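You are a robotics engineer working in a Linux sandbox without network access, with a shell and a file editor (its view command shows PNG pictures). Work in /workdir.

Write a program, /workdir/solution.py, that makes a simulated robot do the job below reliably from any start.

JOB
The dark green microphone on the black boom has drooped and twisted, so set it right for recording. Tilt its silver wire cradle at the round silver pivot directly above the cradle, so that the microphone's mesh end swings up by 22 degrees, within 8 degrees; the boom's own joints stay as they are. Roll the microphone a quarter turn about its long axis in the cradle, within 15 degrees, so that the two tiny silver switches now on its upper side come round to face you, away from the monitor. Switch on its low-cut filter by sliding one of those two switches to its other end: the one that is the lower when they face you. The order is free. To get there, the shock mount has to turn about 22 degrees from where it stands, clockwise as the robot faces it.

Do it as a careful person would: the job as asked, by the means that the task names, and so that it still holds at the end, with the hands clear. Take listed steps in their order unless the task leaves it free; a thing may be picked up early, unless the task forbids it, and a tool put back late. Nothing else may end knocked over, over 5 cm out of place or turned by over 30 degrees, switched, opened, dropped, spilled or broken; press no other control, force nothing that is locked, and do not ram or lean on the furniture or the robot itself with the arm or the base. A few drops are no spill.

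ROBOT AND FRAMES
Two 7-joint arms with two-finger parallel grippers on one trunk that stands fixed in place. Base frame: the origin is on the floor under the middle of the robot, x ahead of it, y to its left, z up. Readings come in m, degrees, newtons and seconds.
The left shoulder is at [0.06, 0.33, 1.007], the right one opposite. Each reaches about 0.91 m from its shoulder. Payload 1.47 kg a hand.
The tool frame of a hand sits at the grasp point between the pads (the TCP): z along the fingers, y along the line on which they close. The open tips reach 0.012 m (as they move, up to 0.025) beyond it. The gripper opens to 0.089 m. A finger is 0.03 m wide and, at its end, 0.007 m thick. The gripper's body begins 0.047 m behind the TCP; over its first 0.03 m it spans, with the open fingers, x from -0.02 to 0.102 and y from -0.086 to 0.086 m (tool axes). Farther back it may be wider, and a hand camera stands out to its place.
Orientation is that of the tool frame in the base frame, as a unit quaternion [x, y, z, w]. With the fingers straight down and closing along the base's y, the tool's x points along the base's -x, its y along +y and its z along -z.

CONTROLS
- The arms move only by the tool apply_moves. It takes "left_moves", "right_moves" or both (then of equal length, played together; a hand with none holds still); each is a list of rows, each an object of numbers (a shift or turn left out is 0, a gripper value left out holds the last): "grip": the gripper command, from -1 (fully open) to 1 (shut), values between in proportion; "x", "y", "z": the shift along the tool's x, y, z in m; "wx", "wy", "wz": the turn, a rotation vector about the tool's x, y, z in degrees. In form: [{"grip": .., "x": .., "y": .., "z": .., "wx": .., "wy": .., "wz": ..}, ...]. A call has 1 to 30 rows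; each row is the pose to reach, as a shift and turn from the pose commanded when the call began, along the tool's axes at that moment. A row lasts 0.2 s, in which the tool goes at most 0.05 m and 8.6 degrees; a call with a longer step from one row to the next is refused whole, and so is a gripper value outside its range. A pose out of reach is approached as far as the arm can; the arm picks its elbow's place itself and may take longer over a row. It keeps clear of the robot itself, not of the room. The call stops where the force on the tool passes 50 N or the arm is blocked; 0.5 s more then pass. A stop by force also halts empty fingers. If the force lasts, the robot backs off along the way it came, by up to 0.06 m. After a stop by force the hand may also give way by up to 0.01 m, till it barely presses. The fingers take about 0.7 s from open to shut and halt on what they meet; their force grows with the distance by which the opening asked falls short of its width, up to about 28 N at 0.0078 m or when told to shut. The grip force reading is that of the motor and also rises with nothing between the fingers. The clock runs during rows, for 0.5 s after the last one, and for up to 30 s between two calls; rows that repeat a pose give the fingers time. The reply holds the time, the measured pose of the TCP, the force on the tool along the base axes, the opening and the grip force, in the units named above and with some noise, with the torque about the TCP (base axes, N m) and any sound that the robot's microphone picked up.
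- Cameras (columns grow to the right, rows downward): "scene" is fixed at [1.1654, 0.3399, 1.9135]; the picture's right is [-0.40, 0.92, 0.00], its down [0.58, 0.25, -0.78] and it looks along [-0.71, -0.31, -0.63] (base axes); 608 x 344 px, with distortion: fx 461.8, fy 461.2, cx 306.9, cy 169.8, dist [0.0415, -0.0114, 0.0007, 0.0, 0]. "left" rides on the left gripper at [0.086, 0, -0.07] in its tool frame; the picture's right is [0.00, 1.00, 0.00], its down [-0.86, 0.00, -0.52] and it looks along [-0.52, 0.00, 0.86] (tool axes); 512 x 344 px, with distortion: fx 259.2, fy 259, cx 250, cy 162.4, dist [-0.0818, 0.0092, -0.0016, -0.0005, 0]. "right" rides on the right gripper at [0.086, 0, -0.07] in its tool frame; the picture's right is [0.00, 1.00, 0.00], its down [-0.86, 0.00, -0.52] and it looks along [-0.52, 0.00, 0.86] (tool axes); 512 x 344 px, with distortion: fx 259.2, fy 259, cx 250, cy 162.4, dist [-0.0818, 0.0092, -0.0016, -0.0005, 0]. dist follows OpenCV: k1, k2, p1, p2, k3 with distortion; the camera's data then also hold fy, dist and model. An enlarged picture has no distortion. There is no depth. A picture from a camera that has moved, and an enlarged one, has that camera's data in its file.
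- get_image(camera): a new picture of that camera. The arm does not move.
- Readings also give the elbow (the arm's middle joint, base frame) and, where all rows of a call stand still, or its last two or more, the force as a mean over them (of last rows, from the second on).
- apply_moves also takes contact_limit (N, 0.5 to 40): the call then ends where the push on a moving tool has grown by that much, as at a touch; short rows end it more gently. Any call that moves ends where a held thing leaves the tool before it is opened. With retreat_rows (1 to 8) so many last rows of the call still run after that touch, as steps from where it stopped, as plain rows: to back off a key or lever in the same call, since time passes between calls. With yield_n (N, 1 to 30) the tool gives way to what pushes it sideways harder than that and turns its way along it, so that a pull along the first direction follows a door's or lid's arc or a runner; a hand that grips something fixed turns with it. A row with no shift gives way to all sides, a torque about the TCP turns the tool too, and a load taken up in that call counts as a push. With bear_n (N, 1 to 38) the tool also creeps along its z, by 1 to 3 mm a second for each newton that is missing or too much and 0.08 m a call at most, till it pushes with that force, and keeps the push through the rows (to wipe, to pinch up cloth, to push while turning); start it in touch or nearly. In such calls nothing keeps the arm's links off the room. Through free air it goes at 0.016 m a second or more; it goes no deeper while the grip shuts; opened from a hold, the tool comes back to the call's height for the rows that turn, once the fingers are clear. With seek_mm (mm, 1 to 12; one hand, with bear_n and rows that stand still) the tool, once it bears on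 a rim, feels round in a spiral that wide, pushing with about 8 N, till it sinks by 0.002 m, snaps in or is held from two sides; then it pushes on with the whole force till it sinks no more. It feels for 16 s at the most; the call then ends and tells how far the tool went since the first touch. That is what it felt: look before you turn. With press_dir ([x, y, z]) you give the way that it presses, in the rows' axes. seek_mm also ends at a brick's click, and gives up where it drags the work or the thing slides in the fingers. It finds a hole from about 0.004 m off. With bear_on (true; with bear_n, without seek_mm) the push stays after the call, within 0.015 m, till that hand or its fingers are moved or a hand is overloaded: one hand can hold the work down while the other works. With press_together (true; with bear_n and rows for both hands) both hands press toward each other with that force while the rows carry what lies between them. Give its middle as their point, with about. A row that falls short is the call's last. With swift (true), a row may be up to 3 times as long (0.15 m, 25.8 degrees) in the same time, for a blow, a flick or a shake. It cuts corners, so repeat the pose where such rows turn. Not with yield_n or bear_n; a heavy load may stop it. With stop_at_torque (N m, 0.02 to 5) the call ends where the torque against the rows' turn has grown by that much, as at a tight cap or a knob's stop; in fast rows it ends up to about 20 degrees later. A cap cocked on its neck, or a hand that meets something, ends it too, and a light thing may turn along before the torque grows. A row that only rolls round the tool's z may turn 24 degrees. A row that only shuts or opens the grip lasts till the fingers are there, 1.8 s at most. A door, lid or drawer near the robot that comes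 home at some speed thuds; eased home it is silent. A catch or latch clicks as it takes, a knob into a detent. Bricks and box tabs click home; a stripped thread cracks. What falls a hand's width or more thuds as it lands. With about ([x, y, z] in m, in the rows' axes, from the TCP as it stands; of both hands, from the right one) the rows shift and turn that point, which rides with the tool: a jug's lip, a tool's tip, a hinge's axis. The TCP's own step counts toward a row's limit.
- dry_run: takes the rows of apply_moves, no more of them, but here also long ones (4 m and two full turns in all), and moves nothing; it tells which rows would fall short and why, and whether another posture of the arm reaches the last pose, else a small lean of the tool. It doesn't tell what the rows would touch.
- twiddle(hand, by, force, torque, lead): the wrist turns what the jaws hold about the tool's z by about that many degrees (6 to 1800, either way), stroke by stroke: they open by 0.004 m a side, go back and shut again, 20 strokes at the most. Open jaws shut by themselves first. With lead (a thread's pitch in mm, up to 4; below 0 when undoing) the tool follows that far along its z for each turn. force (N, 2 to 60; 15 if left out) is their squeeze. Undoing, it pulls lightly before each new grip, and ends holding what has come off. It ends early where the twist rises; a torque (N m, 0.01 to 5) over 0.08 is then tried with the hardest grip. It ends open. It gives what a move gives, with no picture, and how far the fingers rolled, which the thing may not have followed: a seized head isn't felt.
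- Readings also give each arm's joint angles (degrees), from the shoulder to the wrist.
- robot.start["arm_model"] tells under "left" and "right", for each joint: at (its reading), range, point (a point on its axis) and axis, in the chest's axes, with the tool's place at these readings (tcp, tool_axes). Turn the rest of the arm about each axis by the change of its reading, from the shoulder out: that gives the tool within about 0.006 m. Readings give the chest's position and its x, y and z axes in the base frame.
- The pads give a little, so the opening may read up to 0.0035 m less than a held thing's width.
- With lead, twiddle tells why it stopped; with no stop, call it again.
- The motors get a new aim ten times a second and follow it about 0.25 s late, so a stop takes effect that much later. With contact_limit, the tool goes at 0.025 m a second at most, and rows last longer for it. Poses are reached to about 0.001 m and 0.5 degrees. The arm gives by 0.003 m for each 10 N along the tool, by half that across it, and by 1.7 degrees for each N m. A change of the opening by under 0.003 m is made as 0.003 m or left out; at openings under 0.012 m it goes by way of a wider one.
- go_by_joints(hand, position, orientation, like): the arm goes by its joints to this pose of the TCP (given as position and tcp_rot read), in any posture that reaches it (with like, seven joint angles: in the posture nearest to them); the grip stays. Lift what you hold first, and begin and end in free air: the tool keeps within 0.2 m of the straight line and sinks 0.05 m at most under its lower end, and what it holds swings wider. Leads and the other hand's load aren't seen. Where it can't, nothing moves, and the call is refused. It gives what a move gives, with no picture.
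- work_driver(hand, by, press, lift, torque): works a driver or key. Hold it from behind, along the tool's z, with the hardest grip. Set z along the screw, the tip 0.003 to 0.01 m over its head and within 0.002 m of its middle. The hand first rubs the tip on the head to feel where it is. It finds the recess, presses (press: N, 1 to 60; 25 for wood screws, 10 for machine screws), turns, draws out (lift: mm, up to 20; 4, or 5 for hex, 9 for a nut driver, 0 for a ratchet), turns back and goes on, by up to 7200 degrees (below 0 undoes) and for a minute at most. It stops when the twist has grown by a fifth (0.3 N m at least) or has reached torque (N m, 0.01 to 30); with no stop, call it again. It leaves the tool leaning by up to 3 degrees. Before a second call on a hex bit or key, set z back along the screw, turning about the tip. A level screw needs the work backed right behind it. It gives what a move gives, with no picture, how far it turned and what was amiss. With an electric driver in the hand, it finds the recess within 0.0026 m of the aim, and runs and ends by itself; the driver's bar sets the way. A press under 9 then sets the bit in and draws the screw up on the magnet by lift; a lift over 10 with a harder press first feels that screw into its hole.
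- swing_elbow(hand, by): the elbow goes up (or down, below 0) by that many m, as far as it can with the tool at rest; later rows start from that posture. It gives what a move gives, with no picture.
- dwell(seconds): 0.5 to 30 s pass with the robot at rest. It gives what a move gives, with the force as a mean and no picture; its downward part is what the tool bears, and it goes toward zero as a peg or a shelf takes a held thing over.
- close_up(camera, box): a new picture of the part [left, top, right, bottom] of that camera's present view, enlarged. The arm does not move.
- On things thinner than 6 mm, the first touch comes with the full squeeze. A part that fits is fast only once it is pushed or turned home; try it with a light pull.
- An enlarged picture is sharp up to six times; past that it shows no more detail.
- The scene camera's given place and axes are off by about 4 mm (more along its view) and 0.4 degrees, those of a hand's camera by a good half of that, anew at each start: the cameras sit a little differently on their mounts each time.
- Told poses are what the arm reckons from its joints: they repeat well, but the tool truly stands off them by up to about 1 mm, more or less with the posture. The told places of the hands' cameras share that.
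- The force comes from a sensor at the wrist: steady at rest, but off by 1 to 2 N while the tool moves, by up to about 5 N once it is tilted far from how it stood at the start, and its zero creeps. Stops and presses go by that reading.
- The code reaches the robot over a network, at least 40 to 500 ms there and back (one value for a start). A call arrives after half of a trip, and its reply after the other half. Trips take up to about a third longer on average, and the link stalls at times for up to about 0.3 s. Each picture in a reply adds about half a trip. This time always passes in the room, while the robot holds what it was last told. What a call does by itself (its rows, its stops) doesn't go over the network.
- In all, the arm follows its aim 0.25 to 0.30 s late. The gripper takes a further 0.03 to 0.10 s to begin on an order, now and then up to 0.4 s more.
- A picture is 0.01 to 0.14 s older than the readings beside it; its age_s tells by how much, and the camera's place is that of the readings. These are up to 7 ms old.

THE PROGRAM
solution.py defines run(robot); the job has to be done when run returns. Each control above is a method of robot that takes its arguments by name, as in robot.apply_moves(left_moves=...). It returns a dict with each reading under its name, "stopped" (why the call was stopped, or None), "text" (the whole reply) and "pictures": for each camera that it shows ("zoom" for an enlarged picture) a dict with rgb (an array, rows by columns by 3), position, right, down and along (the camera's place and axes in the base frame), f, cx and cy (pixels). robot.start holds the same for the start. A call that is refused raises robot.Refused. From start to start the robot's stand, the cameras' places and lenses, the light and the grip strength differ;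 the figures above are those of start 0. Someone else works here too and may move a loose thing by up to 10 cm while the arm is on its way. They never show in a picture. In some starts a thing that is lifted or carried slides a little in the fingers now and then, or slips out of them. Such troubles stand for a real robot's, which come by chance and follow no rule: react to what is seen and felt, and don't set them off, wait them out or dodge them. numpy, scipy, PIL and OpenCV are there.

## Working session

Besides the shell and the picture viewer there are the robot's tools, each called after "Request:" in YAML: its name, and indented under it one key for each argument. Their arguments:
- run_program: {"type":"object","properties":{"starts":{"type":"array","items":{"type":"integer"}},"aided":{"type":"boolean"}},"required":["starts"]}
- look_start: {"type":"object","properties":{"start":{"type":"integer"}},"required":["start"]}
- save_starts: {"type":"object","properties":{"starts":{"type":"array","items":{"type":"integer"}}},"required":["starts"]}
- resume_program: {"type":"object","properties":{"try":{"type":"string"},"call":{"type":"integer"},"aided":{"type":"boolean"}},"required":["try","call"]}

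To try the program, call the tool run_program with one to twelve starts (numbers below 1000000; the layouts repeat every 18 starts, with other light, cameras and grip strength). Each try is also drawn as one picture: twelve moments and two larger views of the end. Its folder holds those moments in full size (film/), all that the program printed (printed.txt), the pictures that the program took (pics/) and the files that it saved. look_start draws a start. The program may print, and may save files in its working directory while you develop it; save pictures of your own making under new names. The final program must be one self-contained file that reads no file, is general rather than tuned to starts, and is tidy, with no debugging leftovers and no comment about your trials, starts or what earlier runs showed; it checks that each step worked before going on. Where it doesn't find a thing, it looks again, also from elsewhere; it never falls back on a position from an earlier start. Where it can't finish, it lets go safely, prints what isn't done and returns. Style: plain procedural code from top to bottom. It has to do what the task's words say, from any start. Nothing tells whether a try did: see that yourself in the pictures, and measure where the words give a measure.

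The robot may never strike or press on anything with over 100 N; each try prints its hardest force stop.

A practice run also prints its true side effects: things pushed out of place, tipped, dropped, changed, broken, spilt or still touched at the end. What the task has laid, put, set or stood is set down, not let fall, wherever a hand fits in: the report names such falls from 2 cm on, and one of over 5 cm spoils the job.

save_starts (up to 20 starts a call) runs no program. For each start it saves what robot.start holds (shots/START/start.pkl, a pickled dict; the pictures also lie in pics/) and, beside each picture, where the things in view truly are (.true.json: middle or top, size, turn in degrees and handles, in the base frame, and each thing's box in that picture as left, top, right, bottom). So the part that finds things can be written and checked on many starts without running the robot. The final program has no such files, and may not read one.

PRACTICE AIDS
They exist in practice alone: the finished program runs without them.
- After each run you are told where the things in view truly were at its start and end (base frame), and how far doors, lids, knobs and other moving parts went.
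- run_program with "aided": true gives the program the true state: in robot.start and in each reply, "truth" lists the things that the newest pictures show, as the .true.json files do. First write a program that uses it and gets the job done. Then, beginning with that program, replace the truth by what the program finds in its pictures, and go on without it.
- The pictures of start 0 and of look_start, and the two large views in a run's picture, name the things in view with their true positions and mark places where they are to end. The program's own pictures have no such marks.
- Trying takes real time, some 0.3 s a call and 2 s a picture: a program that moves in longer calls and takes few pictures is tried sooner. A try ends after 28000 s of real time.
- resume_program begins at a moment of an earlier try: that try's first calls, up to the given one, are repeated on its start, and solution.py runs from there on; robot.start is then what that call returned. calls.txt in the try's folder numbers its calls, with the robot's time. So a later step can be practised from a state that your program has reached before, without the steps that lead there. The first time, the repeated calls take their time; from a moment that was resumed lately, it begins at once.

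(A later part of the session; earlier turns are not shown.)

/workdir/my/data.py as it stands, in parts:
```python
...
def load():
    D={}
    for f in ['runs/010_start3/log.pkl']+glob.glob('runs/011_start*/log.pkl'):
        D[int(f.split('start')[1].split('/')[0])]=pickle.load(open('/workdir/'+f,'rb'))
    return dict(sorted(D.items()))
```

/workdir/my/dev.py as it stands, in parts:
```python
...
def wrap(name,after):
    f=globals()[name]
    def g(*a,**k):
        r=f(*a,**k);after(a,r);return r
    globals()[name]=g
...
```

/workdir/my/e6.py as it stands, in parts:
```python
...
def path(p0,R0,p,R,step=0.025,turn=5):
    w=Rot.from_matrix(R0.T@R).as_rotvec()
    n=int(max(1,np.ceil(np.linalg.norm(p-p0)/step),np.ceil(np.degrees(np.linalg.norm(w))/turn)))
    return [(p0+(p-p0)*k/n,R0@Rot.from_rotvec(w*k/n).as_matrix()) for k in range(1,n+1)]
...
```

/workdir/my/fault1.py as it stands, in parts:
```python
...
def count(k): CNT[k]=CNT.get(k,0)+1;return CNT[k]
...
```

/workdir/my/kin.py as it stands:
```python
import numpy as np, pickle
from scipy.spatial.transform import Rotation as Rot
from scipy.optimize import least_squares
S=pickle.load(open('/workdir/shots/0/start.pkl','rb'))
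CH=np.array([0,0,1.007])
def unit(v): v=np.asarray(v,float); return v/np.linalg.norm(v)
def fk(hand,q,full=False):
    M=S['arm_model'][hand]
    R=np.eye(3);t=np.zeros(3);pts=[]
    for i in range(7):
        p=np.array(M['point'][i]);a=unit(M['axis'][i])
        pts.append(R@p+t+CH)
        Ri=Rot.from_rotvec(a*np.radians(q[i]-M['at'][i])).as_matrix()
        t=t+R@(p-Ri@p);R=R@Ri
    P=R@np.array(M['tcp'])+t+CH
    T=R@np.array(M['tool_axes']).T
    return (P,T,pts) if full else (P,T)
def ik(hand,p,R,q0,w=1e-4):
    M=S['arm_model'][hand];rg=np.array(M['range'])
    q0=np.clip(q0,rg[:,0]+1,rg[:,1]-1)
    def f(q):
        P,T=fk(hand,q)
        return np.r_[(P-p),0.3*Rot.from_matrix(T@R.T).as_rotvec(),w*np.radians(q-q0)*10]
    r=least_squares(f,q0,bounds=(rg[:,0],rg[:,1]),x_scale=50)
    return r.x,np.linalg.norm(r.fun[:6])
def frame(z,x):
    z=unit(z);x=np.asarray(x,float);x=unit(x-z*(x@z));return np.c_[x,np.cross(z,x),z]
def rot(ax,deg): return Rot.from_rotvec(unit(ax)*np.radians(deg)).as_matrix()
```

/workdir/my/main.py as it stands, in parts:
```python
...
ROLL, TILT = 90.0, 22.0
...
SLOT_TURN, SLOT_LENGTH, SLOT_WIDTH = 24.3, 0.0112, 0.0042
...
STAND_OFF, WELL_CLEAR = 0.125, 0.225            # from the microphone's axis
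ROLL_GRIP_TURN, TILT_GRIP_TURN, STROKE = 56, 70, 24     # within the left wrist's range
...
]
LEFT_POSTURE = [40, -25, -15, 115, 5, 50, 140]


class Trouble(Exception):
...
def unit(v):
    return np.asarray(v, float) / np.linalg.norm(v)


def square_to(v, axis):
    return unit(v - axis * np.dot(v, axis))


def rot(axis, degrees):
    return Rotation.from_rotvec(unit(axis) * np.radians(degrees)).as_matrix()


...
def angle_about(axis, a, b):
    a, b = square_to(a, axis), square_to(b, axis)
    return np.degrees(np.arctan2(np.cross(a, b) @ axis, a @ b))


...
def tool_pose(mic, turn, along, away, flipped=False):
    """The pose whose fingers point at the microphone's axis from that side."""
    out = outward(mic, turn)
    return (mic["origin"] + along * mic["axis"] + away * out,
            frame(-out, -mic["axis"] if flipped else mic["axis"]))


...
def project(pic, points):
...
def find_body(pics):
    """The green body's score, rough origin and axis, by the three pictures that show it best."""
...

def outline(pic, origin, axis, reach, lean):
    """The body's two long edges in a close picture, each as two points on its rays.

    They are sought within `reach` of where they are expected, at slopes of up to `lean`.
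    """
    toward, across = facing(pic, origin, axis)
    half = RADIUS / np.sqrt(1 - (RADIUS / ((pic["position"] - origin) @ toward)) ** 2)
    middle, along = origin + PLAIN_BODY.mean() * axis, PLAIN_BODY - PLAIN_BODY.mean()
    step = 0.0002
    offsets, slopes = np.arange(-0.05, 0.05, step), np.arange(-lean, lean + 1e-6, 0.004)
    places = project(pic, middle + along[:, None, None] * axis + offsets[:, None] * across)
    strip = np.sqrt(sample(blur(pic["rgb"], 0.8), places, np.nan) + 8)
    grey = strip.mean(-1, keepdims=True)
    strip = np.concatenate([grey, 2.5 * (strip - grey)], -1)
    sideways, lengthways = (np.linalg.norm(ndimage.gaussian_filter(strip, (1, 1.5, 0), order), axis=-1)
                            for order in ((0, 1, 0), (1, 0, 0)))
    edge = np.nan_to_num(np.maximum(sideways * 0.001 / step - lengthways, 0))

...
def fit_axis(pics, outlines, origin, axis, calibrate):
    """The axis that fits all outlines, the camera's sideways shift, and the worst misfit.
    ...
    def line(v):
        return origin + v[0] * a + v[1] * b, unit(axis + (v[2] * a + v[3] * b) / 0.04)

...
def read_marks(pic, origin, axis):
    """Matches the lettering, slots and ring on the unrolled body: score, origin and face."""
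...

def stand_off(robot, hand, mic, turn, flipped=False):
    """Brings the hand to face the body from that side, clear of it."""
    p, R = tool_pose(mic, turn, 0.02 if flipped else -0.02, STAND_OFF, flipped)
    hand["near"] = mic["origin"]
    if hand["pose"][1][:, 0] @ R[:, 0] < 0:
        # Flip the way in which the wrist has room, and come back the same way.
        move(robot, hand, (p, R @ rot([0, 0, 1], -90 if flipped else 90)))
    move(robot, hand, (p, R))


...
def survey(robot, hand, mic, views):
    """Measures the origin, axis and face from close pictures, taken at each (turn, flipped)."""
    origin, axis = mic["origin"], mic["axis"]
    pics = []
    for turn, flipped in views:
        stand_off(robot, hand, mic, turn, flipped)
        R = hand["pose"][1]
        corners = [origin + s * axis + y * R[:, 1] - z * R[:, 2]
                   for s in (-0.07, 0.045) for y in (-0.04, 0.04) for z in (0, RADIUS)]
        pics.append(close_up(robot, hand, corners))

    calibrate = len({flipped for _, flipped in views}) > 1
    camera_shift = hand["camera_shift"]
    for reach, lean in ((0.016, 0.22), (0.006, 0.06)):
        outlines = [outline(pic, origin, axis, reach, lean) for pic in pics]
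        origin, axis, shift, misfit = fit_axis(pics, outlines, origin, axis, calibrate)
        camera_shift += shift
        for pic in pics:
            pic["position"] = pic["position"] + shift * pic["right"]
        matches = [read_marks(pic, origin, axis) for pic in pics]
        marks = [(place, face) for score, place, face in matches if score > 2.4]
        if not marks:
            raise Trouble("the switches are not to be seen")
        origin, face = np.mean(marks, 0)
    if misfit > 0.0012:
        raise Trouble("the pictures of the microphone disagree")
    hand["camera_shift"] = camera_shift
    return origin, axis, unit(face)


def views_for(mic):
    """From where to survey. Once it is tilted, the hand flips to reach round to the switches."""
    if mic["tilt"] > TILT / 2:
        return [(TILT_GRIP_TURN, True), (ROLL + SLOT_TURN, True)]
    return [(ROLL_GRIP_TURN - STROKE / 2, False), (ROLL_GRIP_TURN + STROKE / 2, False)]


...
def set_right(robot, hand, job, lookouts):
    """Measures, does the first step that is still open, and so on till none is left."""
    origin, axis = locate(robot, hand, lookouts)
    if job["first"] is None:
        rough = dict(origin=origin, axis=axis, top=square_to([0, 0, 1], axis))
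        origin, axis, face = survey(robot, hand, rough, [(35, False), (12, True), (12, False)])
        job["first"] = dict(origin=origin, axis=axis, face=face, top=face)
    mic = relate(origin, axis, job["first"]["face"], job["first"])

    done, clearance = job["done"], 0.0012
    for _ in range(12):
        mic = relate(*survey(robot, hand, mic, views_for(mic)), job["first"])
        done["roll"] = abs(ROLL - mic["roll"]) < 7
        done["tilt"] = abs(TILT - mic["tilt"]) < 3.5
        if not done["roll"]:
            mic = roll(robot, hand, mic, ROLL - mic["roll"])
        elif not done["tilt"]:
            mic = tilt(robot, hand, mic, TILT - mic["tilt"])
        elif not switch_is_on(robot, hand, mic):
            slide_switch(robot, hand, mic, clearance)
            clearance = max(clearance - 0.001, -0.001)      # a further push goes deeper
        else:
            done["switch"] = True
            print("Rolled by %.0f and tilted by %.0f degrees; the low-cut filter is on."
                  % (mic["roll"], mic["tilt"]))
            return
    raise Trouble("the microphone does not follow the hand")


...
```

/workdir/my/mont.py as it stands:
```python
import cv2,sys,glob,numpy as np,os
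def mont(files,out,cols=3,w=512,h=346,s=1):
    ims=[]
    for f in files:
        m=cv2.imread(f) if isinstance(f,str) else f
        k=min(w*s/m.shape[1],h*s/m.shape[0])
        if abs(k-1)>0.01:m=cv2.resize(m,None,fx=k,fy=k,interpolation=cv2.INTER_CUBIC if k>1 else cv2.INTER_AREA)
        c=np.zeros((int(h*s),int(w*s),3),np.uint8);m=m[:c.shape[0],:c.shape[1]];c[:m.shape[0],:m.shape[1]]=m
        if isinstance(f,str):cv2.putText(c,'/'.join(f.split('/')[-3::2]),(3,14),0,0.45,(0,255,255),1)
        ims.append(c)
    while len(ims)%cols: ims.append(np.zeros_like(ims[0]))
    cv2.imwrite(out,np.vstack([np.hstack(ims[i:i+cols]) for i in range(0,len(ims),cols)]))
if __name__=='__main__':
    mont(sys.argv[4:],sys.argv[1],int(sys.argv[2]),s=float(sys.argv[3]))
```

```bash
cd /workdir && cat my/ik3.py; cat my/data.py; cat > my/ik4.py <<'EOF'
import sys,glob,json;sys.path.insert(0,'my')
import kin
from main import *
np.set_printoptions(precision=0,suppress=True,linewidth=170)
def truth(k):
    T=json.load(open(glob.glob('shots/%d/pics/*scene*.true.json'%k)[0]))
    T=T if isinstance(T,list) else T.get('things',T)
    return [t for t in T if t['name']=='microphone'][0]
for k in (0,1,2,4,12,22,40):
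    T=truth(k);m=unit(T['axis']);o=np.array(T['pivot'])+0.0885*m
    mic=dict(origin=o,axis=m,top=square_to([0,0,1],m))
    print(k,np.round(o*1000),np.round(m*100))
    q=np.array(LEFT_POSTURE,float)
    for turn in (35,25,12,0,-10,-20):
        s='  turn %4d'%turn
        for fl in (False,True):
            p,R=tool_pose(mic,turn,0.02 if fl else -0.02,STAND_OFF,fl)
            q0=q.copy()
            if fl: q0[6]-=180
            qq,e=kin.ik('left',p,R,q0)
            if not fl: q=qq
            s+='  %s %.0f'%(qq,e*1000)
        print(s,np.round(p*1000))
EOF
python3 my/ik4.py
```

```text
from kin import *
np.set_printoptions(precision=0,suppress=True,linewidth=150)
a=unit([-0.98,-0.14,0.15]);m0=unit([-0.15,0.6,-0.78]);u0=unit(np.cross(m0,a));u0*=np.sign(u0[2])
T=rot(a,-22);m=T@m0;u=T@u0
for off in ([0,0,0],[-.05,-.05,0]):
  P=np.array([0.779,-0.066,1.339])+off;Q=P+T@(np.array([0.742,-0.071,1.237])+off-P)
  for hand,sg,q0 in (('left',-1,[18,0,12,92,-16,36,-30]),('left',-1,[84,28,-77,79,36,43,-62]),('right',1,[25,0,0,90,-50,50,-80])):
    q=np.array(q0,float);out=''
    for th,s,d in ((52,.07,.125),(65,.08,.125),(80,.09,.125),(93,.11,.125),(93,.092,.047)):
        R=rot(m,-th)@frame(-u,sg*m);q,e=ik(hand,Q+s*m-d*R[:,2],R,q)
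        if th in(52,93): out+=str(q)+' %.3f '%e
    print(hand,out)
import pickle,glob,numpy as np
def load():
    D={}
    for f in ['runs/010_start3/log.pkl']+glob.glob('runs/011_start*/log.pkl'):
        D[int(f.split('start')[1].split('/')[0])]=pickle.load(open('/workdir/'+f,'rb'))
    return dict(sorted(D.items()))
0 [ 729.  -18. 1168.] [-15.  60. -78.]
  turn   35  [ 41.   0. -14. 101.  18.  21. 134.] 0  [ 41.  -3. -15. 108.  25.  17. -53.] 0 [ 637.   55. 1216.]
  turn   25  [ 35.   5. -14.  89.  36.  38. 118.] 0  [ 34.   2. -15.  97.  40.  35. -68.] 0 [ 653.   68. 1222.]
  turn   12  [ 23.  18. -12.  67.  47.  63. 112.] 0  [ 22.  13. -13.  78.  49.  60. -74.] 0 [ 677.   81. 1228.]
  turn    0  [ -2.  48.  43.  23.  10.  84. 127.] 4  [-16.  37.  46.  50.  18.  73. -60.] 0 [ 702.   89. 1230.]
  turn  -10  [ -6.  53.  60.  23.   0.  87. 127.] 44  [ -8.  54.  61.  23.  -0.  89. -56.] 27 [ 723.   93. 1228.]
  turn  -20  [ -8.  56.  66.  23.  -0.  89. 126.] 84  [-10.  58.  66.  23.  -0.  92. -57.] 68 [ 745.   94. 1225.]
1 [ 679.  -68. 1168.] [-15.  60. -78.]
  turn   35  [ 43.  -4. -10. 105.   1.  19. 154.] 0  [ 44.  -7. -11. 114.   4.  13. -31.] 0 [ 587.    5. 1216.]
  turn   25  [ 41.  -0. -12.  96.  26.  32. 130.] 0  [ 41.  -4. -13. 105.  31.  28. -57.] 0 [ 603.   18. 1222.]
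  turn   12  [ 31.  10. -12.  79.  42.  55. 117.] 0  [ 31.   5. -13.  89.  45.  51. -69.] 0 [ 627.   31. 1228.]
  turn    0  [ 19.  26.  -9.  54.  50.  77. 115.] 0  [ 19.  19.  -9.  67.  51.  73. -71.] 0 [ 652.   39. 1230.]
  turn  -10  [ -0.  50.  56.  23.   3.  88. 130.] 16  [ -9.  48.  58.  35.   6.  85. -53.] 0 [ 673.   43. 1228.]
  turn  -20  [ -3.  55.  65.  23.  -0.  90. 129.] 54  [ -5.  56.  65.  23.  -0.  93. -53.] 37 [ 695.   44. 1225.]
2 [ 679.  -18. 1168.] [-15.  60. -78.]
  turn   35  [ 42.  -9. -13. 111.   8.  19. 144.] 0  [ 44. -12. -15. 118.  12.  14. -41.] 0 [ 587.   55. 1216.]
  turn   25  [ 43.  -4. -18. 100.  30.  34. 123.] 0  [ 43.  -8. -20. 108.  33.  30. -63.] 0 [ 603.   68. 1222.]
  turn   12  [ 34.   7. -20.  82.  45.  58. 111.] 0  [ 33.   3. -21.  91.  47.  56. -74.] 0 [ 627.   81. 1228.]
  turn    0  [ 20.  23. -17.  57.  55.  82. 110.] 0  [ 20.  18. -18.  69.  55.  79. -76.] 0 [ 652.   89. 1230.]
  turn  -10  [ -6.  50.  57.  23.   4.  92. 128.] 12  [-17.  45.  59.  40.   8.  86. -56.] 0 [ 673.   93. 1228.]
  turn  -20  [ -8.  54.  67.  23.  -0.  94. 128.] 51  [-10.  56.  67.  23.  -0.  97. -55.] 35 [ 695.   94. 1225.]
4 [ 679.  -68. 1168.] [-15.  60. -78.]
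  turn   35  [ 43.  -4. -10. 105.   1.  19. 154.] 0  [ 44.  -7. -11. 114.   4.  13. -31.] 0 [ 587.    5. 1216.]
  turn   25  [ 41.  -0. -12.  96.  26.  32. 130.] 0  [ 41.  -4. -13. 105.  31.  28. -57.] 0 [ 603.   18. 1222.]
  turn   12  [ 31.  10. -12.  79.  42.  55. 117.] 0  [ 31.   5. -13.  89.  45.  51. -69.] 0 [ 627.   31. 1228.]
  turn    0  [ 19.  26.  -9.  54.  50.  77. 115.] 0  [ 19.  19.  -9.  67.  51.  73. -71.] 0 [ 652.   39. 1230.]
  turn  -10  [ -0.  50.  56.  23.   3.  88. 130.] 16  [ -9.  48.  58.  35.   6.  85. -53.] 0 [ 673.   43. 1228.]
  turn  -20  [ -3.  55.  65.  23.  -0.  90. 129.] 54  [ -5.  56.  65.  23.  -0.  93. -53.] 37 [ 695.   44. 1225.]
12 [ 679.  -68. 1168.] [-15.  60. -78.]
  turn   35  [ 43.  -4. -10. 105.   1.  19. 154.] 0  [ 44.  -7. -11. 114.   4.  13. -31.] 0 [ 587.    5. 1216.]
  turn   25  [ 41.  -0. -12.  96.  26.  32. 130.] 0  [ 41.  -4. -13. 105.  31.  28. -57.] 0 [ 603.   18. 1222.]
  turn   12  [ 31.  10. -12.  79.  42.  55. 117.] 0  [ 31.   5. -13.  89.  45.  51. -69.] 0 [ 627.   31. 1228.]
  turn    0  [ 19.  26.  -9.  54.  50.  77. 115.] 0  [ 19.  19.  -9.  67.  51.  73. -71.] 0 [ 652.   39. 1230.]
  turn  -10  [ -0.  50.  56.  23.   3.  88. 130.] 16  [ -9.  48.  58.  35.   6.  85. -53.] 0 [ 673.   43. 1228.]
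  turn  -20  [ -3.  55.  65.  23.  -0.  90. 129.] 54  [ -5.  56.  65.  23.  -0.  93. -53.] 37 [ 695.   44. 1225.]
22 [ 679.  -68. 1168.] [-15.  60. -78.]
  turn   35  [ 43.  -4. -10. 105.   1.  19. 154.] 0  [ 44.  -7. -11. 114.   4.  13. -31.] 0 [ 587.    5. 1216.]
  turn   25  [ 41.  -0. -12.  96.  26.  32. 130.] 0  [ 41.  -4. -13. 105.  31.  28. -57.] 0 [ 603.   18. 1222.]
  turn   12  [ 31.  10. -12.  79.  42.  55. 117.] 0  [ 31.   5. -13.  89.  45.  51. -69.] 0 [ 627.   31. 1228.]
  turn    0  [ 19.  26.  -9.  54.  50.  77. 115.] 0  [ 19.  19.  -9.  67.  51.  73. -71.] 0 [ 652.   39. 1230.]
  turn  -10  [ -0.  50.  56.  23.   3.  88. 130.] 16  [ -9.  48.  58.  35.   6.  85. -53.] 0 [ 673.   43. 1228.]
  turn  -20  [ -3.  55.  65.  23.  -0.  90. 129.] 54  [ -5.  56.  65.  23.  -0.  93. -53.] 37 [ 695.   44. 1225.]
40 [ 679.  -68. 1168.] [-15.  60. -78.]
  turn   35  [ 43.  -4. -10. 105.   1.  19. 154.] 0  [ 44.  -7. -11. 114.   4.  13. -31.] 0 [ 587.    5. 1216.]
  turn   25  [ 41.  -0. -12.  96.  26.  32. 130.] 0  [ 41.  -4. -13. 105.  31.  28. -57.] 0 [ 603.   18. 1222.]
  turn   12  [ 31.  10. -12.  79.  42.  55. 117.] 0  [ 31.   5. -13.  89.  45.  51. -69.] 0 [ 627.   31. 1228.]
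  turn    0  [ 19.  26.  -9.  54.  50.  77. 115.] 0  [ 19.  19.  -9.  67.  51.  73. -71.] 0 [ 652.   39. 1230.]
  turn  -10  [ -0.  50.  56.  23.   3.  88. 130.] 16  [ -9.  48.  58.  35.   6.  85. -53.] 0 [ 673.   43. 1228.]
  turn  -20  [ -3.  55.  65.  23.  -0.  90. 129.] 54  [ -5.  56.  65.  23.  -0.  93. -53.] 37 [ 695.   44. 1225.]
```

```bash
cd /workdir && cat > my/ik5.py <<'EOF'
import sys,glob,json;sys.path.insert(0,'my')
import kin
from main import *
np.set_printoptions(precision=0,suppress=True,linewidth=170)
def truth(k):
    T=json.load(open(glob.glob('shots/%d/pics/*scene*.true.json'%k)[0]))
    T=T if isinstance(T,list) else T.get('things',T)
    return [t for t in T if t['name']=='microphone'][0]
for k in (0,1,2):
    T=truth(k);m=unit(T['axis']);o=np.array(T['pivot'])+0.0885*m
    mic=dict(origin=o,axis=m,top=square_to([0,0,1],m))
    print(k)
    for turn,lean in ((12,12),(-15,20),(-20,22),(-25,25),(-30,25),(-30,30)):
        s='  turn %4d lean %d'%(turn,lean)
        for err in (0,-10):
            p,_=tool_pose(mic,turn+err,-0.02,STAND_OFF);_,R=tool_pose(mic,lean+err,-0.02,STAND_OFF)
            qq,e=kin.ik('left',p,R,np.array([31,10,-12,79,42,55,117.]))
            s+='  %s %.0f'%(qq,e*1000)
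            if err==0:
                c=p+R@[0.086,0,-0.07];ct=angle_about(-m,mic['top'],c-o)
        print(s,'camera at %.0f off-centre %.0f'%(ct,lean-ct))
EOF
python3 my/ik5.py
```

```text
0
  turn   12 lean 12  [ 23.  18. -13.  67.  47.  63. 112.] 0  [ 10.  38.  -4.  33.  49.  84. 118.] 0 camera at 12 off-centre 0
  turn  -15 lean 20  [ 22.  26. -13.  58.  45.  57. 114.] 0  [  1.  50.  41.  23.   4.  73. 127.] 9 camera at -3 off-centre 23
  turn  -20 lean 22  [ 22.  27. -13.  57.  44.  55. 115.] 0  [  1.  50.  39.  23.   4.  71. 128.] 10 camera at -5 off-centre 27
  turn  -25 lean 25  [ 23.  28. -14.  58.  43.  51. 115.] 0  [  3.  50.  36.  23.   5.  67. 128.] 7 camera at -7 off-centre 32
  turn  -30 lean 25  [ 22.  31. -14.  54.  43.  52. 116.] 0  [  3.  51.  38.  23.   3.  66. 128.] 13 camera at -11 off-centre 36
  turn  -30 lean 30  [ 26.  27. -15.  61.  41.  43. 117.] 0  [ 10.  49.  10.  23.  25.  64. 125.] 1 camera at -9 off-centre 39
1
  turn   12 lean 12  [ 31.  10. -12.  79.  42.  55. 117.] 0  [ 22.  22. -10.  59.  49.  73. 115.] 0 camera at 12 off-centre 0
  turn  -15 lean 20  [ 31.  16. -13.  72.  40.  48. 118.] 0  [ 21.  30. -10.  50.  46.  67. 117.] 0 camera at -3 off-centre 23
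  turn  -20 lean 22  [ 31.  18. -14.  72.  39.  46. 118.] 0  [ 21.  31. -10.  50.  45.  64. 117.] 0 camera at -5 off-centre 27
  turn  -25 lean 25  [ 32.  19. -15.  72.  38.  42. 120.] 0  [ 23.  31. -11.  51.  44.  60. 118.] 0 camera at -7 off-centre 32
  turn  -30 lean 25  [ 32.  21. -15.  69.  39.  43. 120.] 0  [ 22.  34. -10.  47.  44.  61. 119.] 0 camera at -11 off-centre 36
  turn  -30 lean 30  [ 35.  19. -16.  74.  35.  36. 123.] 0  [ 26.  29. -13.  56.  42.  53. 118.] 0 camera at -9 off-centre 39
2
  turn   12 lean 12  [ 28.   6. -14.  82.  44.  58. 112.] 0  [ 18.  19. -12.  63.  51.  77. 110.] 0 camera at 12 off-centre 0
  turn  -15 lean 20  [ 27.  13. -14.  76.  43.  51. 112.] 0  [ 17.  26. -11.  55.  49.  69. 112.] 0 camera at -3 off-centre 23
  turn  -20 lean 22  [ 27.  14. -15.  76.  43.  49. 113.] 0  [ 18.  27. -11.  55.  48.  67. 112.] 0 camera at -5 off-centre 27
  turn  -25 lean 25  [ 28.  15. -15.  76.  41.  44. 114.] 0  [ 19.  27. -12.  57.  47.  62. 112.] 0 camera at -7 off-centre 32
  turn  -30 lean 25  [ 28.  17. -15.  74.  42.  45. 114.] 0  [ 18.  30. -11.  53.  47.  63. 113.] 0 camera at -11 off-centre 36
  turn  -30 lean 30  [ 31.  15. -15.  79.  39.  37. 116.] 0  [ 23.  25. -13.  62.  45.  54. 113.] 0 camera at -9 off-centre 39
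```

```bash
cd /workdir && cp my/main.py my/main_v1.py && python3 - <<'EOF'
s=open('my/main.py').read()
def rep(a,b):
    global s
    assert s.count(a)==1,a
    s=s.replace(a,b)
rep('''def stand_off(robot, hand, mic, turn, flipped=False):
    """Brings the hand to face the body from that side, clear of it."""
    p, R = tool_pose(mic, turn, 0.02 if flipped else -0.02, STAND_OFF, flipped)
''','''def stand_off(robot, hand, mic, turn, flipped=False, lean=0):
    """Brings the hand to face the body from that side, clear of it.

    Leaning its wrist back toward the robot, it can see farther round than it could point.
    """
    p, R = tool_pose(mic, turn, 0.02 if flipped else -0.02, STAND_OFF, flipped)
    R = rot(mic["axis"], -lean) @ R
''')
rep('''    """Measures the origin, axis and face from close pictures, taken at each (turn, flipped)."""
    origin, axis = mic["origin"], mic["axis"]
    pics = []
    for turn, flipped in views:
        stand_off(robot, hand, mic, turn, flipped)
''','''    """Measures the origin, axis and face from close pictures, one from each of the views."""
    origin, axis = mic["origin"], mic["axis"]
    pics = []
    for turn, flipped, lean in views:
        stand_off(robot, hand, mic, turn, flipped, lean)
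''')
rep('''len({flipped for _, flipped in views}) > 1''','''len({flipped for _, flipped, _ in views}) > 1''')
rep('''    for reach, lean in ((0.016, 0.22), (0.006, 0.06)):
        outlines = [outline(pic, origin, axis, reach, lean) for pic in pics]''','''    for reach, slant in ((0.016, 0.22), (0.006, 0.06)):
        outlines = [outline(pic, origin, axis, reach, slant) for pic in pics]''')
rep('''def outline(pic, origin, axis, reach, lean):''','''def outline(pic, origin, axis, reach, slant):''')
rep('''at slopes of up to `lean`.''','''at slopes of up to `slant`.''')
rep('''np.arange(-lean, lean + 1e-6, 0.004)''','''np.arange(-slant, slant + 1e-6, 0.004)''')
rep('''        return [(TILT_GRIP_TURN, True), (ROLL + SLOT_TURN, True)]
    return [(ROLL_GRIP_TURN - STROKE / 2, False), (ROLL_GRIP_TURN + STROKE / 2, False)]''',
'''        return [(TILT_GRIP_TURN, True, 0), (ROLL + SLOT_TURN, True, 0)]
    return [(ROLL_GRIP_TURN - STROKE / 2, False, 0), (ROLL_GRIP_TURN + STROKE / 2, False, 0)]''')
rep('''        rough = dict(origin=origin, axis=axis, top=square_to([0, 0, 1], axis))
        origin, axis, face = survey(robot, hand, rough, [(35, False), (12, True), (12, False)])
''','''        rough = dict(origin=origin, axis=axis, top=rot(axis, ROLL) @ square_to([-1, 0, 0], axis))
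        origin, axis, face = survey(robot, hand, rough, FIRST_VIEWS)
''')
rep('''LEFT_POSTURE = [40, -25, -15, 115, 5, 50, 140]
''','''LEFT_POSTURE = [40, -25, -15, 115, 5, 50, 140]
FIRST_VIEWS = [(46, False, 0), (24, True, 0), (24, False, 0), (-4, False, 37)]  # turn, flipped, lean
''')
open('my/main.py','w').write(s)
EOF
awk 'length>104' my/main.py; cat my/main.py my/dev.py > solution.py; cat >> solution.py <<'EOF'
SC=[]
wrap('read_marks',lambda a,r:SC.append(r[0]))
_r2=run
def run(robot):
    try: _r2(robot)
    finally: print('marks',' '.join('%.1f'%s for s in SC))
EOF
python3 -c "import ast;ast.parse(open('/workdir/solution.py').read())"
```

```text
(no output)
```

Request:
run_program:
  starts: [112,105,101]
  aided: true

```text
start 112: the program ran to its end; ended at 133 s after 72 calls; force stops 0; side effects: none; picture: runs/018_start112/film.png
truly, at the start (base frame, m): shock mount middle [0.705, -0.145, 1.276], turned to 22.0 degrees (shut -25.0, open 25.0); microphone middle [0.678, -0.066, 1.165], turned to 90.0 degrees (shut -90.0, open 90.0); upper boom arm middle [0.748, -0.353, 1.348], turned to 0.0 degrees (shut -40.0, open 60.0); microphone cable middle [0.723, -0.203, 1.386]
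truly, at the end (base frame, m): shock mount middle [0.704, -0.117, 1.273], turned to 0.3 degrees (shut -25.0, open 25.0); microphone middle [0.677, -0.002, 1.2], turned to 1.7 degrees (shut -90.0, open 90.0); low cut switch middle [0.654, -0.005, 1.207], slid to 0.003 (shut -0.003, open 0.003); pad switch middle [0.661, 0.002, 1.218], slid to -0.003 (shut -0.003, open 0.003); boom head middle [0.743, -0.137, 1.392], turned to -0.1 degrees (shut -25.0, open 25.0); microphone cable middle [0.723, -0.202, 1.373]; upper boom arm middle [0.749, -0.351, 1.349], turned to 0.4 degrees (shut -40.0, open 60.0)
truly, parts that move: shock mount turns from -25 (shut) to 25 (open) degrees: 22 at the start, 0.3 to 22 on the way, 0.3 at the end; microphone turns from -90 (shut) to 90 (open) degrees: 90 at the start, 1.1 to 90 on the way, 1.7 at the end; upper boom arm turns from -40 (shut) to 60 (open) degrees: 0 at the start, 0 to 0.4 on the way, 0.4 at the end; boom head turns from -25 (shut) to 25 (open) degrees: -0 at the start, -0.2 to -0 on the way, -0.1 at the end; low cut switch slides from -3 (shut) to 3 (open) mm: -3 at the start, -3 to 3 on the way, 3 at the end; pad switch slides from -3 (shut) to 3 (open) mm: -3 at the start, -3 to -3 on the way, -3 at the end; lower boom arm turns from -50 (shut) to 45 (open) degrees: 0 at the start, -0.2 to 0 on the way, -0.2 at the end; function key slides from 0 (shut) to 4 (open) mm: -0 at the start, -0 to -0 on the way, -0 at the end
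survey err(tool) [ 0.6  0.1 -1.8] shift 3.3 J [ 30  13 -12  78  40  45 123] shont=22 micne=90 upprm=0 booad=-0 lowch=-3 padch=-3
   roll 0.0 tilt 0.0
survey err(tool) [2.9 0.4 0. ] shift 3.3 J [ 37  -4  -4 106   2  19 153] shont=22 micne=90 upprm=0 booad=-0 lowch=-3 padch=-3
   roll 0.1 tilt -0.0
survey err(tool) [ 2.3  1.5 -0.1] shift 3.3 J [ 58  -4 -24 106  -2  18 156] shont=22 micne=1.3 upprm=0.1 booad=-0.2 lowch=-3 padch=-3 lowrm=-0.2 funey=-0 altey=-0 meney=-0 secey=-0 slaey=-0 fuley=-0
   roll 88.5 tilt -0.3
survey err(tool) [3.9 0.1 0.1] shift 3.3 J [ 57  -6  -7 116 -98  56  51] shont=0.3 micne=1.7 upprm=0.4 booad=-0.1 lowch=-3 padch=-3 lowrm=-0.2 funey=-0 altey=-0 meney=-0 secey=-0 slaey=-0 fuley=-0 secey=-0
   roll 89.8 tilt 22.0
   pin -2.70
     mv -3.0 False;     mv -3.0 False;     mv 3.0 True;     mv 3.0 False;     mv 3.0 False;survey err(tool) [3.7 0.3 0.7] shift 3.3 J [ 49  -5   1 115 -97  56  51] shont=0.3 micne=1.7 upprm=0.4 booad=-0.1 lowch=3 padch=-3 lowrm=-0.2 funey=-0 altey=-0 meney=-0 secey=-0 slaey=-0 fuley=-0 secey=-0
   roll 89.7 tilt 21.8
   pin 3.30
Rolled by 90 and tilted by 22 degrees; the low-cut filter is on.
misfit [0.3 0.2 0.  0.  0.  0.  0.1 0.1 0.1 0.1] J7 -63.8 160.8
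marks 1.6 2.4 2.5 3.3 1.6 2.4 2.5 3.3 2.8 1.7 2.8 1.7 2.8 3.4 2.8 3.4 3.4 3.0 3.5 3.0 3.3 2.8 3.3 2.8

start 105: the program ran to its end; ended at 163 s after 72 calls; force stops 0; side effects: none; picture: runs/018_start105/film.png
truly, at the start (base frame, m): shock mount middle [0.705, -0.095, 1.276], turned to 22.0 degrees (shut -25.0, open 25.0); microphone middle [0.678, -0.016, 1.165], turned to 90.0 degrees (shut -90.0, open 90.0); upper boom arm middle [0.748, -0.303, 1.348], turned to 0.0 degrees (shut -40.0, open 60.0)
truly, at the end (base frame, m): shock mount middle [0.701, -0.068, 1.274], turned to 0.2 degrees (shut -25.0, open 25.0); microphone middle [0.674, 0.047, 1.201], turned to 1.9 degrees (shut -90.0, open 90.0); low cut switch middle [0.65, 0.043, 1.208], slid to 0.003 (shut -0.003, open 0.003); pad switch middle [0.657, 0.051, 1.219], slid to -0.003 (shut -0.003, open 0.003); boom head middle [0.74, -0.088, 1.392], turned to -0.3 degrees (shut -25.0, open 25.0); microphone cable middle [0.721, -0.153, 1.373]; upper boom arm middle [0.748, -0.302, 1.35], turned to 0.4 degrees (shut -40.0, open 60.0)
truly, parts that move: shock mount turns from -25 (shut) to 25 (open) degrees: 22 at the start, 0.2 to 22.1 on the way, 0.2 at the end; microphone turns from -90 (shut) to 90 (open) degrees: 90 at the start, 1.4 to 90 on the way, 1.9 at the end; upper boom arm turns from -40 (shut) to 60 (open) degrees: 0 at the start, 0 to 0.4 on the way, 0.4 at the end; boom head turns from -25 (shut) to 25 (open) degrees: -0 at the start, -0.3 to -0 on the way, -0.3 at the end; low cut switch slides from -3 (shut) to 3 (open) mm: -3 at the start, -3 to 3 on the way, 3 at the end; pad switch slides from -3 (shut) to 3 (open) mm: -3 at the start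, -3 to -3 on the way, -3 at the end; lower boom arm turns from -50 (shut) to 45 (open) degrees: 0 at the start, -0.1 to 0 on the way, -0.1 at the end; function key slides from 0 (shut) to 4 (open) mm: -0 at the start, -0 to -0 on the way, -0 at the end
survey err(tool) [-1.1 -0.6  0.3] shift -0.5 J [ 34  13 -23  79  46  49 114] shont=22 micne=90 upprm=0 booad=-0 lowch=-3 padch=-3
   roll 0.0 tilt 0.0
survey err(tool) [-1.4 -0.4 -2.3] shift -0.5 J [ 38  -8  -8 111   8  19 144] shont=22 micne=90 upprm=0 booad=-0 lowch=-3 padch=-3
   roll 0.2 tilt 0.1
survey err(tool) [-1.2 -0.  -1. ] shift -0.5 J [ 65 -11 -33 111  -3  19 153] shont=22.1 micne=1.5 upprm=0.2 booad=-0.3 lowch=-3 padch=-3 lowrm=-0.1 funey=-0 altey=-0 meney=-0 secey=-0
   roll 87.4 tilt -0.1
survey err(tool) [-0.7 -1.9 -0.2] shift -0.5 J [  64  -12  -16  122 -101   56   51] shont=0.2 micne=1.9 upprm=0.4 booad=-0.3 lowch=-3 padch=-3 lowrm=-0.1 funey=-0 altey=-0 meney=-0 secey=-0
   roll 89.3 tilt 22.1
   pin -2.60
     mv -3.0 False;     mv -3.0 False;     mv 3.0 True;     mv 3.0 False;     mv 3.0 False;survey err(tool) [-0.7 -1.8  0. ] shift -0.5 J [  59  -13  -12  123 -100   55   51] shont=0.2 micne=1.9 upprm=0.4 booad=-0.3 lowch=3 padch=-3 lowrm=-0.1 funey=-0 altey=-0 meney=-0 secey=-0
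   roll 89.3 tilt 22.1
   pin 3.30
Rolled by 89 and tilted by 22 degrees; the low-cut filter is on.
misfit [0.7 0.7 0.1 0.3 0.1 0.1 0.2 0.2 0.2 0.2] J7 -71.9 159.4
marks 1.8 2.6 3.0 3.6 1.8 2.6 3.0 3.6 3.0 1.7 3.0 1.7 2.9 3.6 2.9 3.6 3.9 3.2 3.9 3.2 3.8 3.3 3.8 3.3

start 101: the program ran to its end; ended at 133 s after 72 calls; force stops 0; side effects: none; picture: runs/018_start101/film.png
truly, at the start (base frame, m): shock mount middle [0.705, -0.095, 1.276], turned to 22.0 degrees (shut -25.0, open 25.0); microphone middle [0.678, -0.016, 1.165], turned to 90.0 degrees (shut -90.0, open 90.0); upper boom arm middle [0.748, -0.303, 1.348], turned to 0.0 degrees (shut -40.0, open 60.0)
truly, at the end (base frame, m): shock mount middle [0.701, -0.068, 1.274], turned to 0.6 degrees (shut -25.0, open 25.0); microphone middle [0.674, 0.046, 1.2], turned to 2.1 degrees (shut -90.0, open 90.0); low cut switch middle [0.65, 0.043, 1.207], slid to 0.003 (shut -0.003, open 0.003); pad switch middle [0.657, 0.051, 1.218], slid to -0.003 (shut -0.003, open 0.003); boom head middle [0.74, -0.088, 1.392], turned to -0.2 degrees (shut -25.0, open 25.0); microphone cable middle [0.721, -0.153, 1.373]; upper boom arm middle [0.748, -0.302, 1.349], turned to 0.4 degrees (shut -40.0, open 60.0)
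truly, parts that move: shock mount turns from -25 (shut) to 25 (open) degrees: 22 at the start, 0.6 to 22 on the way, 0.6 at the end; microphone turns from -90 (shut) to 90 (open) degrees: 90 at the start, 0.9 to 90 on the way, 2.1 at the end; upper boom arm turns from -40 (shut) to 60 (open) degrees: 0 at the start, 0 to 0.4 on the way, 0.4 at the end; boom head turns from -25 (shut) to 25 (open) degrees: -0 at the start, -0.2 to -0 on the way, -0.2 at the end; low cut switch slides from -3 (shut) to 3 (open) mm: -3 at the start, -3 to 3 on the way, 3 at the end; pad switch slides from -3 (shut) to 3 (open) mm: -3 at the start, -3 to -3 on the way, -3 at the end; lower boom arm turns from -50 (shut) to 45 (open) degrees: 0 at the start, -0.1 to 0 on the way, -0.1 at the end; function key slides from 0 (shut) to 4 (open) mm: -0 at the start, -0 to -0 on the way, -0 at the end
survey err(tool) [ 0.2 -1.5  0.8] shift -2.0 J [ 40  11 -28  81  48  49 111] shont=22 micne=90 upprm=0 booad=-0 lowch=-3 padch=-3
   roll 0.0 tilt 0.0
survey err(tool) [-1.2 -1.8  1.1] shift -2.0 J [ 44  -9 -14 110   7  19 145] shont=22 micne=90 upprm=0 booad=-0 lowch=-3 padch=-3
   roll 0.3 tilt 0.5
survey err(tool) [-1.4 -1.4  0.4] shift -2.0 J [ 74 -11 -42 109  -7  20 155] shont=22 micne=1.1 upprm=0.1 booad=-0.2 lowch=-3 padch=-3 lowrm=-0.1 funey=-0 meney=-0 altey=-0 secey=-0
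   roll 90.0 tilt 0.1
survey err(tool) [-1.3  0.4 -0.5] shift -2.0 J [  73  -13  -24  122 -101   57   50] shont=0.6 micne=1.8 upprm=0.4 booad=-0.2 lowch=-3 padch=-3 lowrm=-0.1 funey=-0 meney=-0 altey=-0 secey=-0
   roll 89.7 tilt 22.0
   pin -2.70
     mv -3.0 False;     mv -3.0 False;     mv 3.0 True;     mv 3.0 False;     mv 3.0 False;survey err(tool) [-1.5  0.5  0. ] shift -2.0 J [  67  -13  -19  123 -100   56   50] shont=0.6 micne=2.1 upprm=0.4 booad=-0.2 lowch=3 padch=-3 lowrm=-0.1 funey=-0 meney=-0 altey=-0 secey=-0
   roll 89.2 tilt 21.8
   pin 3.40
Rolled by 89 and tilted by 22 degrees; the low-cut filter is on.
misfit [0.8 1.  0.2 0.1 0.2 0.1 0.2 0.1 0.2 0.1] J7 -74.3 161.5
marks 1.8 2.5 3.0 3.6 1.8 2.5 2.9 3.6 3.2 1.8 3.2 1.8 3.2 4.0 3.2 4.0 3.8 2.9 3.8 2.9 3.7 3.0 3.7 3.0
```

```bash
cd /workdir && cat > my/t10.py <<'EOF'
import sys,glob,json;sys.path.insert(0,'my')
import main
from main import *
from PIL import Image
np.set_printoptions(precision=1,suppress=True,linewidth=190)
def load(f):
    d=json.load(open(f[:-4]+'.json'));d={k:(np.array(v,float) if isinstance(v,list) else v) for k,v in d.items()}
    d['rgb']=np.array(Image.open(f).convert('RGB'));return d
RES=[]
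_ls=main.least_squares
def ls(*a,**k):
    r=_ls(*a,**k);RES.append(r);return r
main.least_squares=ls
n=int(sys.argv[2])
for run in sorted(glob.glob(sys.argv[1])):
    F=sorted(glob.glob(run+'/pics/*.png'));F=[f for f in F if '000_' not in f]
    first=next(i for i,f in enumerate(F) if 'zoom' in f)
    sc,origin,axis=find_body([load(f) for f in F[:first]])
    pics=[load(f) for f in F[first:first+n]]
    for reach,lean in ((0.016,0.22),(0.006,0.06)):
        ol=[outline(p,origin,axis,reach,lean) for p in pics]
        origin,axis,shift,mis=fit_axis(pics,ol,origin,axis,True)
        for p in pics: p['position']=p['position']+shift*p['right']
        M=[read_marks(p,origin,axis) for p in pics]
        marks=[(pl,fa) for s,pl,fa in M if s>2.4] or [max(M,key=lambda m:m[0])[1:]]
        origin,face=np.mean(marks,0)
    print(run[-3:],'%.2f'%(mis*1000),RES[-1].fun)
    if len(sys.argv)>3:
        for k,(p,o) in enumerate(zip(pics,ol)):
            im=p['rgb'].copy()
            for e in o:
                a,b=project(p,e);cv2.line(im,tuple(a.round().astype(int)),tuple(b.round().astype(int)),(255,0,0),1)
            Image.fromarray(im).save('/tmp/ol_%s_%d.png'%(run[-3:],k))
EOF
python3 my/t10.py 'runs/018_*' 4 d; python3 my/t10.py 'runs/018_*' 3; python3 my/t10.py 'runs/017_*' 3; python3 my/mont.py /tmp/ol.png 4 0.85 /tmp/ol_101_?.png /tmp/ol_105_?.png
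```

```text
101 0.98 [ 0.1  0.  -0.1  0.3 -0.2 -0.4  0.3 -1.   0.4  0.3  0.1  0.2 -0.  -0.1 -0.1  0.3 -0.  -0.1]
105 0.67 [-0.3 -0.1  0.1  0.3 -0.3 -0.2 -0.2 -0.3  0.7  0.6 -0.3 -0.4 -0.2 -0.2  0.4  0.5  0.  -0.1]
112 0.21 [ 0.   0.2 -0.   0.  -0.2 -0.2 -0.1 -0.2 -0.1 -0.1  0.1  0.2  0.2  0.2 -0.   0.   0.  -0. ]
101 1.00 [ 0.1  0.1 -0.1  0.3 -0.  -0.6  0.3 -1.   0.3  0.2  0.1  0.4 -0.  -0.1]
105 0.24 [-0.   0.  -0.   0.1 -0.2 -0.2 -0.2 -0.2  0.2  0.2  0.2  0.2  0.  -0.2]
112 0.25 [-0.   0.2  0.1  0.1 -0.2 -0.1 -0.1 -0.2  0.   0.1 -0.1  0.2  0.  -0. ]
100 0.26 [-0.   0.1 -0.   0.1 -0.2 -0.2 -0.2 -0.3  0.2  0.2  0.2  0.2  0.  -0.2]
101 0.46 [-0.   0.2 -0.1  0.2 -0.1 -0.3  0.  -0.5  0.2  0.1  0.1  0.2 -0.  -0.1]
102 0.27 [ 0.   0.2  0.1  0.2 -0.2 -0.2 -0.1 -0.3  0.1  0.1  0.1  0.1  0.  -0. ]
103 0.31 [ 0.1  0.1 -0.   0.2  0.  -0.2  0.1 -0.3  0.1 -0.1  0.2 -0.1  0.  -0.1]
104 0.36 [ 0.1  0.1  0.   0.2 -0.1 -0.3 -0.  -0.4  0.1  0.   0.1  0.   0.  -0.1]
105 0.23 [-0.1  0.2 -0.1  0.2 -0.2 -0.2 -0.1 -0.2  0.2  0.1  0.   0.2  0.  -0.2]
108 0.33 [ 0.1  0.2  0.1  0.2 -0.3 -0.3 -0.2 -0.3  0.1  0.1  0.1  0.2 -0.   0.1]
109 0.18 [ 0.1  0.1  0.1  0.1 -0.1 -0.2 -0.2 -0.1  0.1 -0.   0.1 -0.1 -0.  -0.1]
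111 0.56 [ 0.   0.2  0.1  0.1 -0.3 -0.2 -0.  -0.5  0.2  0.2 -0.2  0.6  0.  -0.1]
112 0.23 [ 0.   0.1  0.1  0.1 -0.1 -0.1  0.  -0.2  0.   0.  -0.1  0.2  0.  -0. ]
114 0.48 [ 0.1  0.1  0.2  0.  -0.5 -0.1 -0.4 -0.2  0.3  0.1  0.1  0.2 -0.  -0.1]
117 0.18 [ 0.1  0.   0.1  0.1 -0.2 -0.1 -0.1 -0.2  0.1  0.1  0.   0.1 -0.  -0. ]
```

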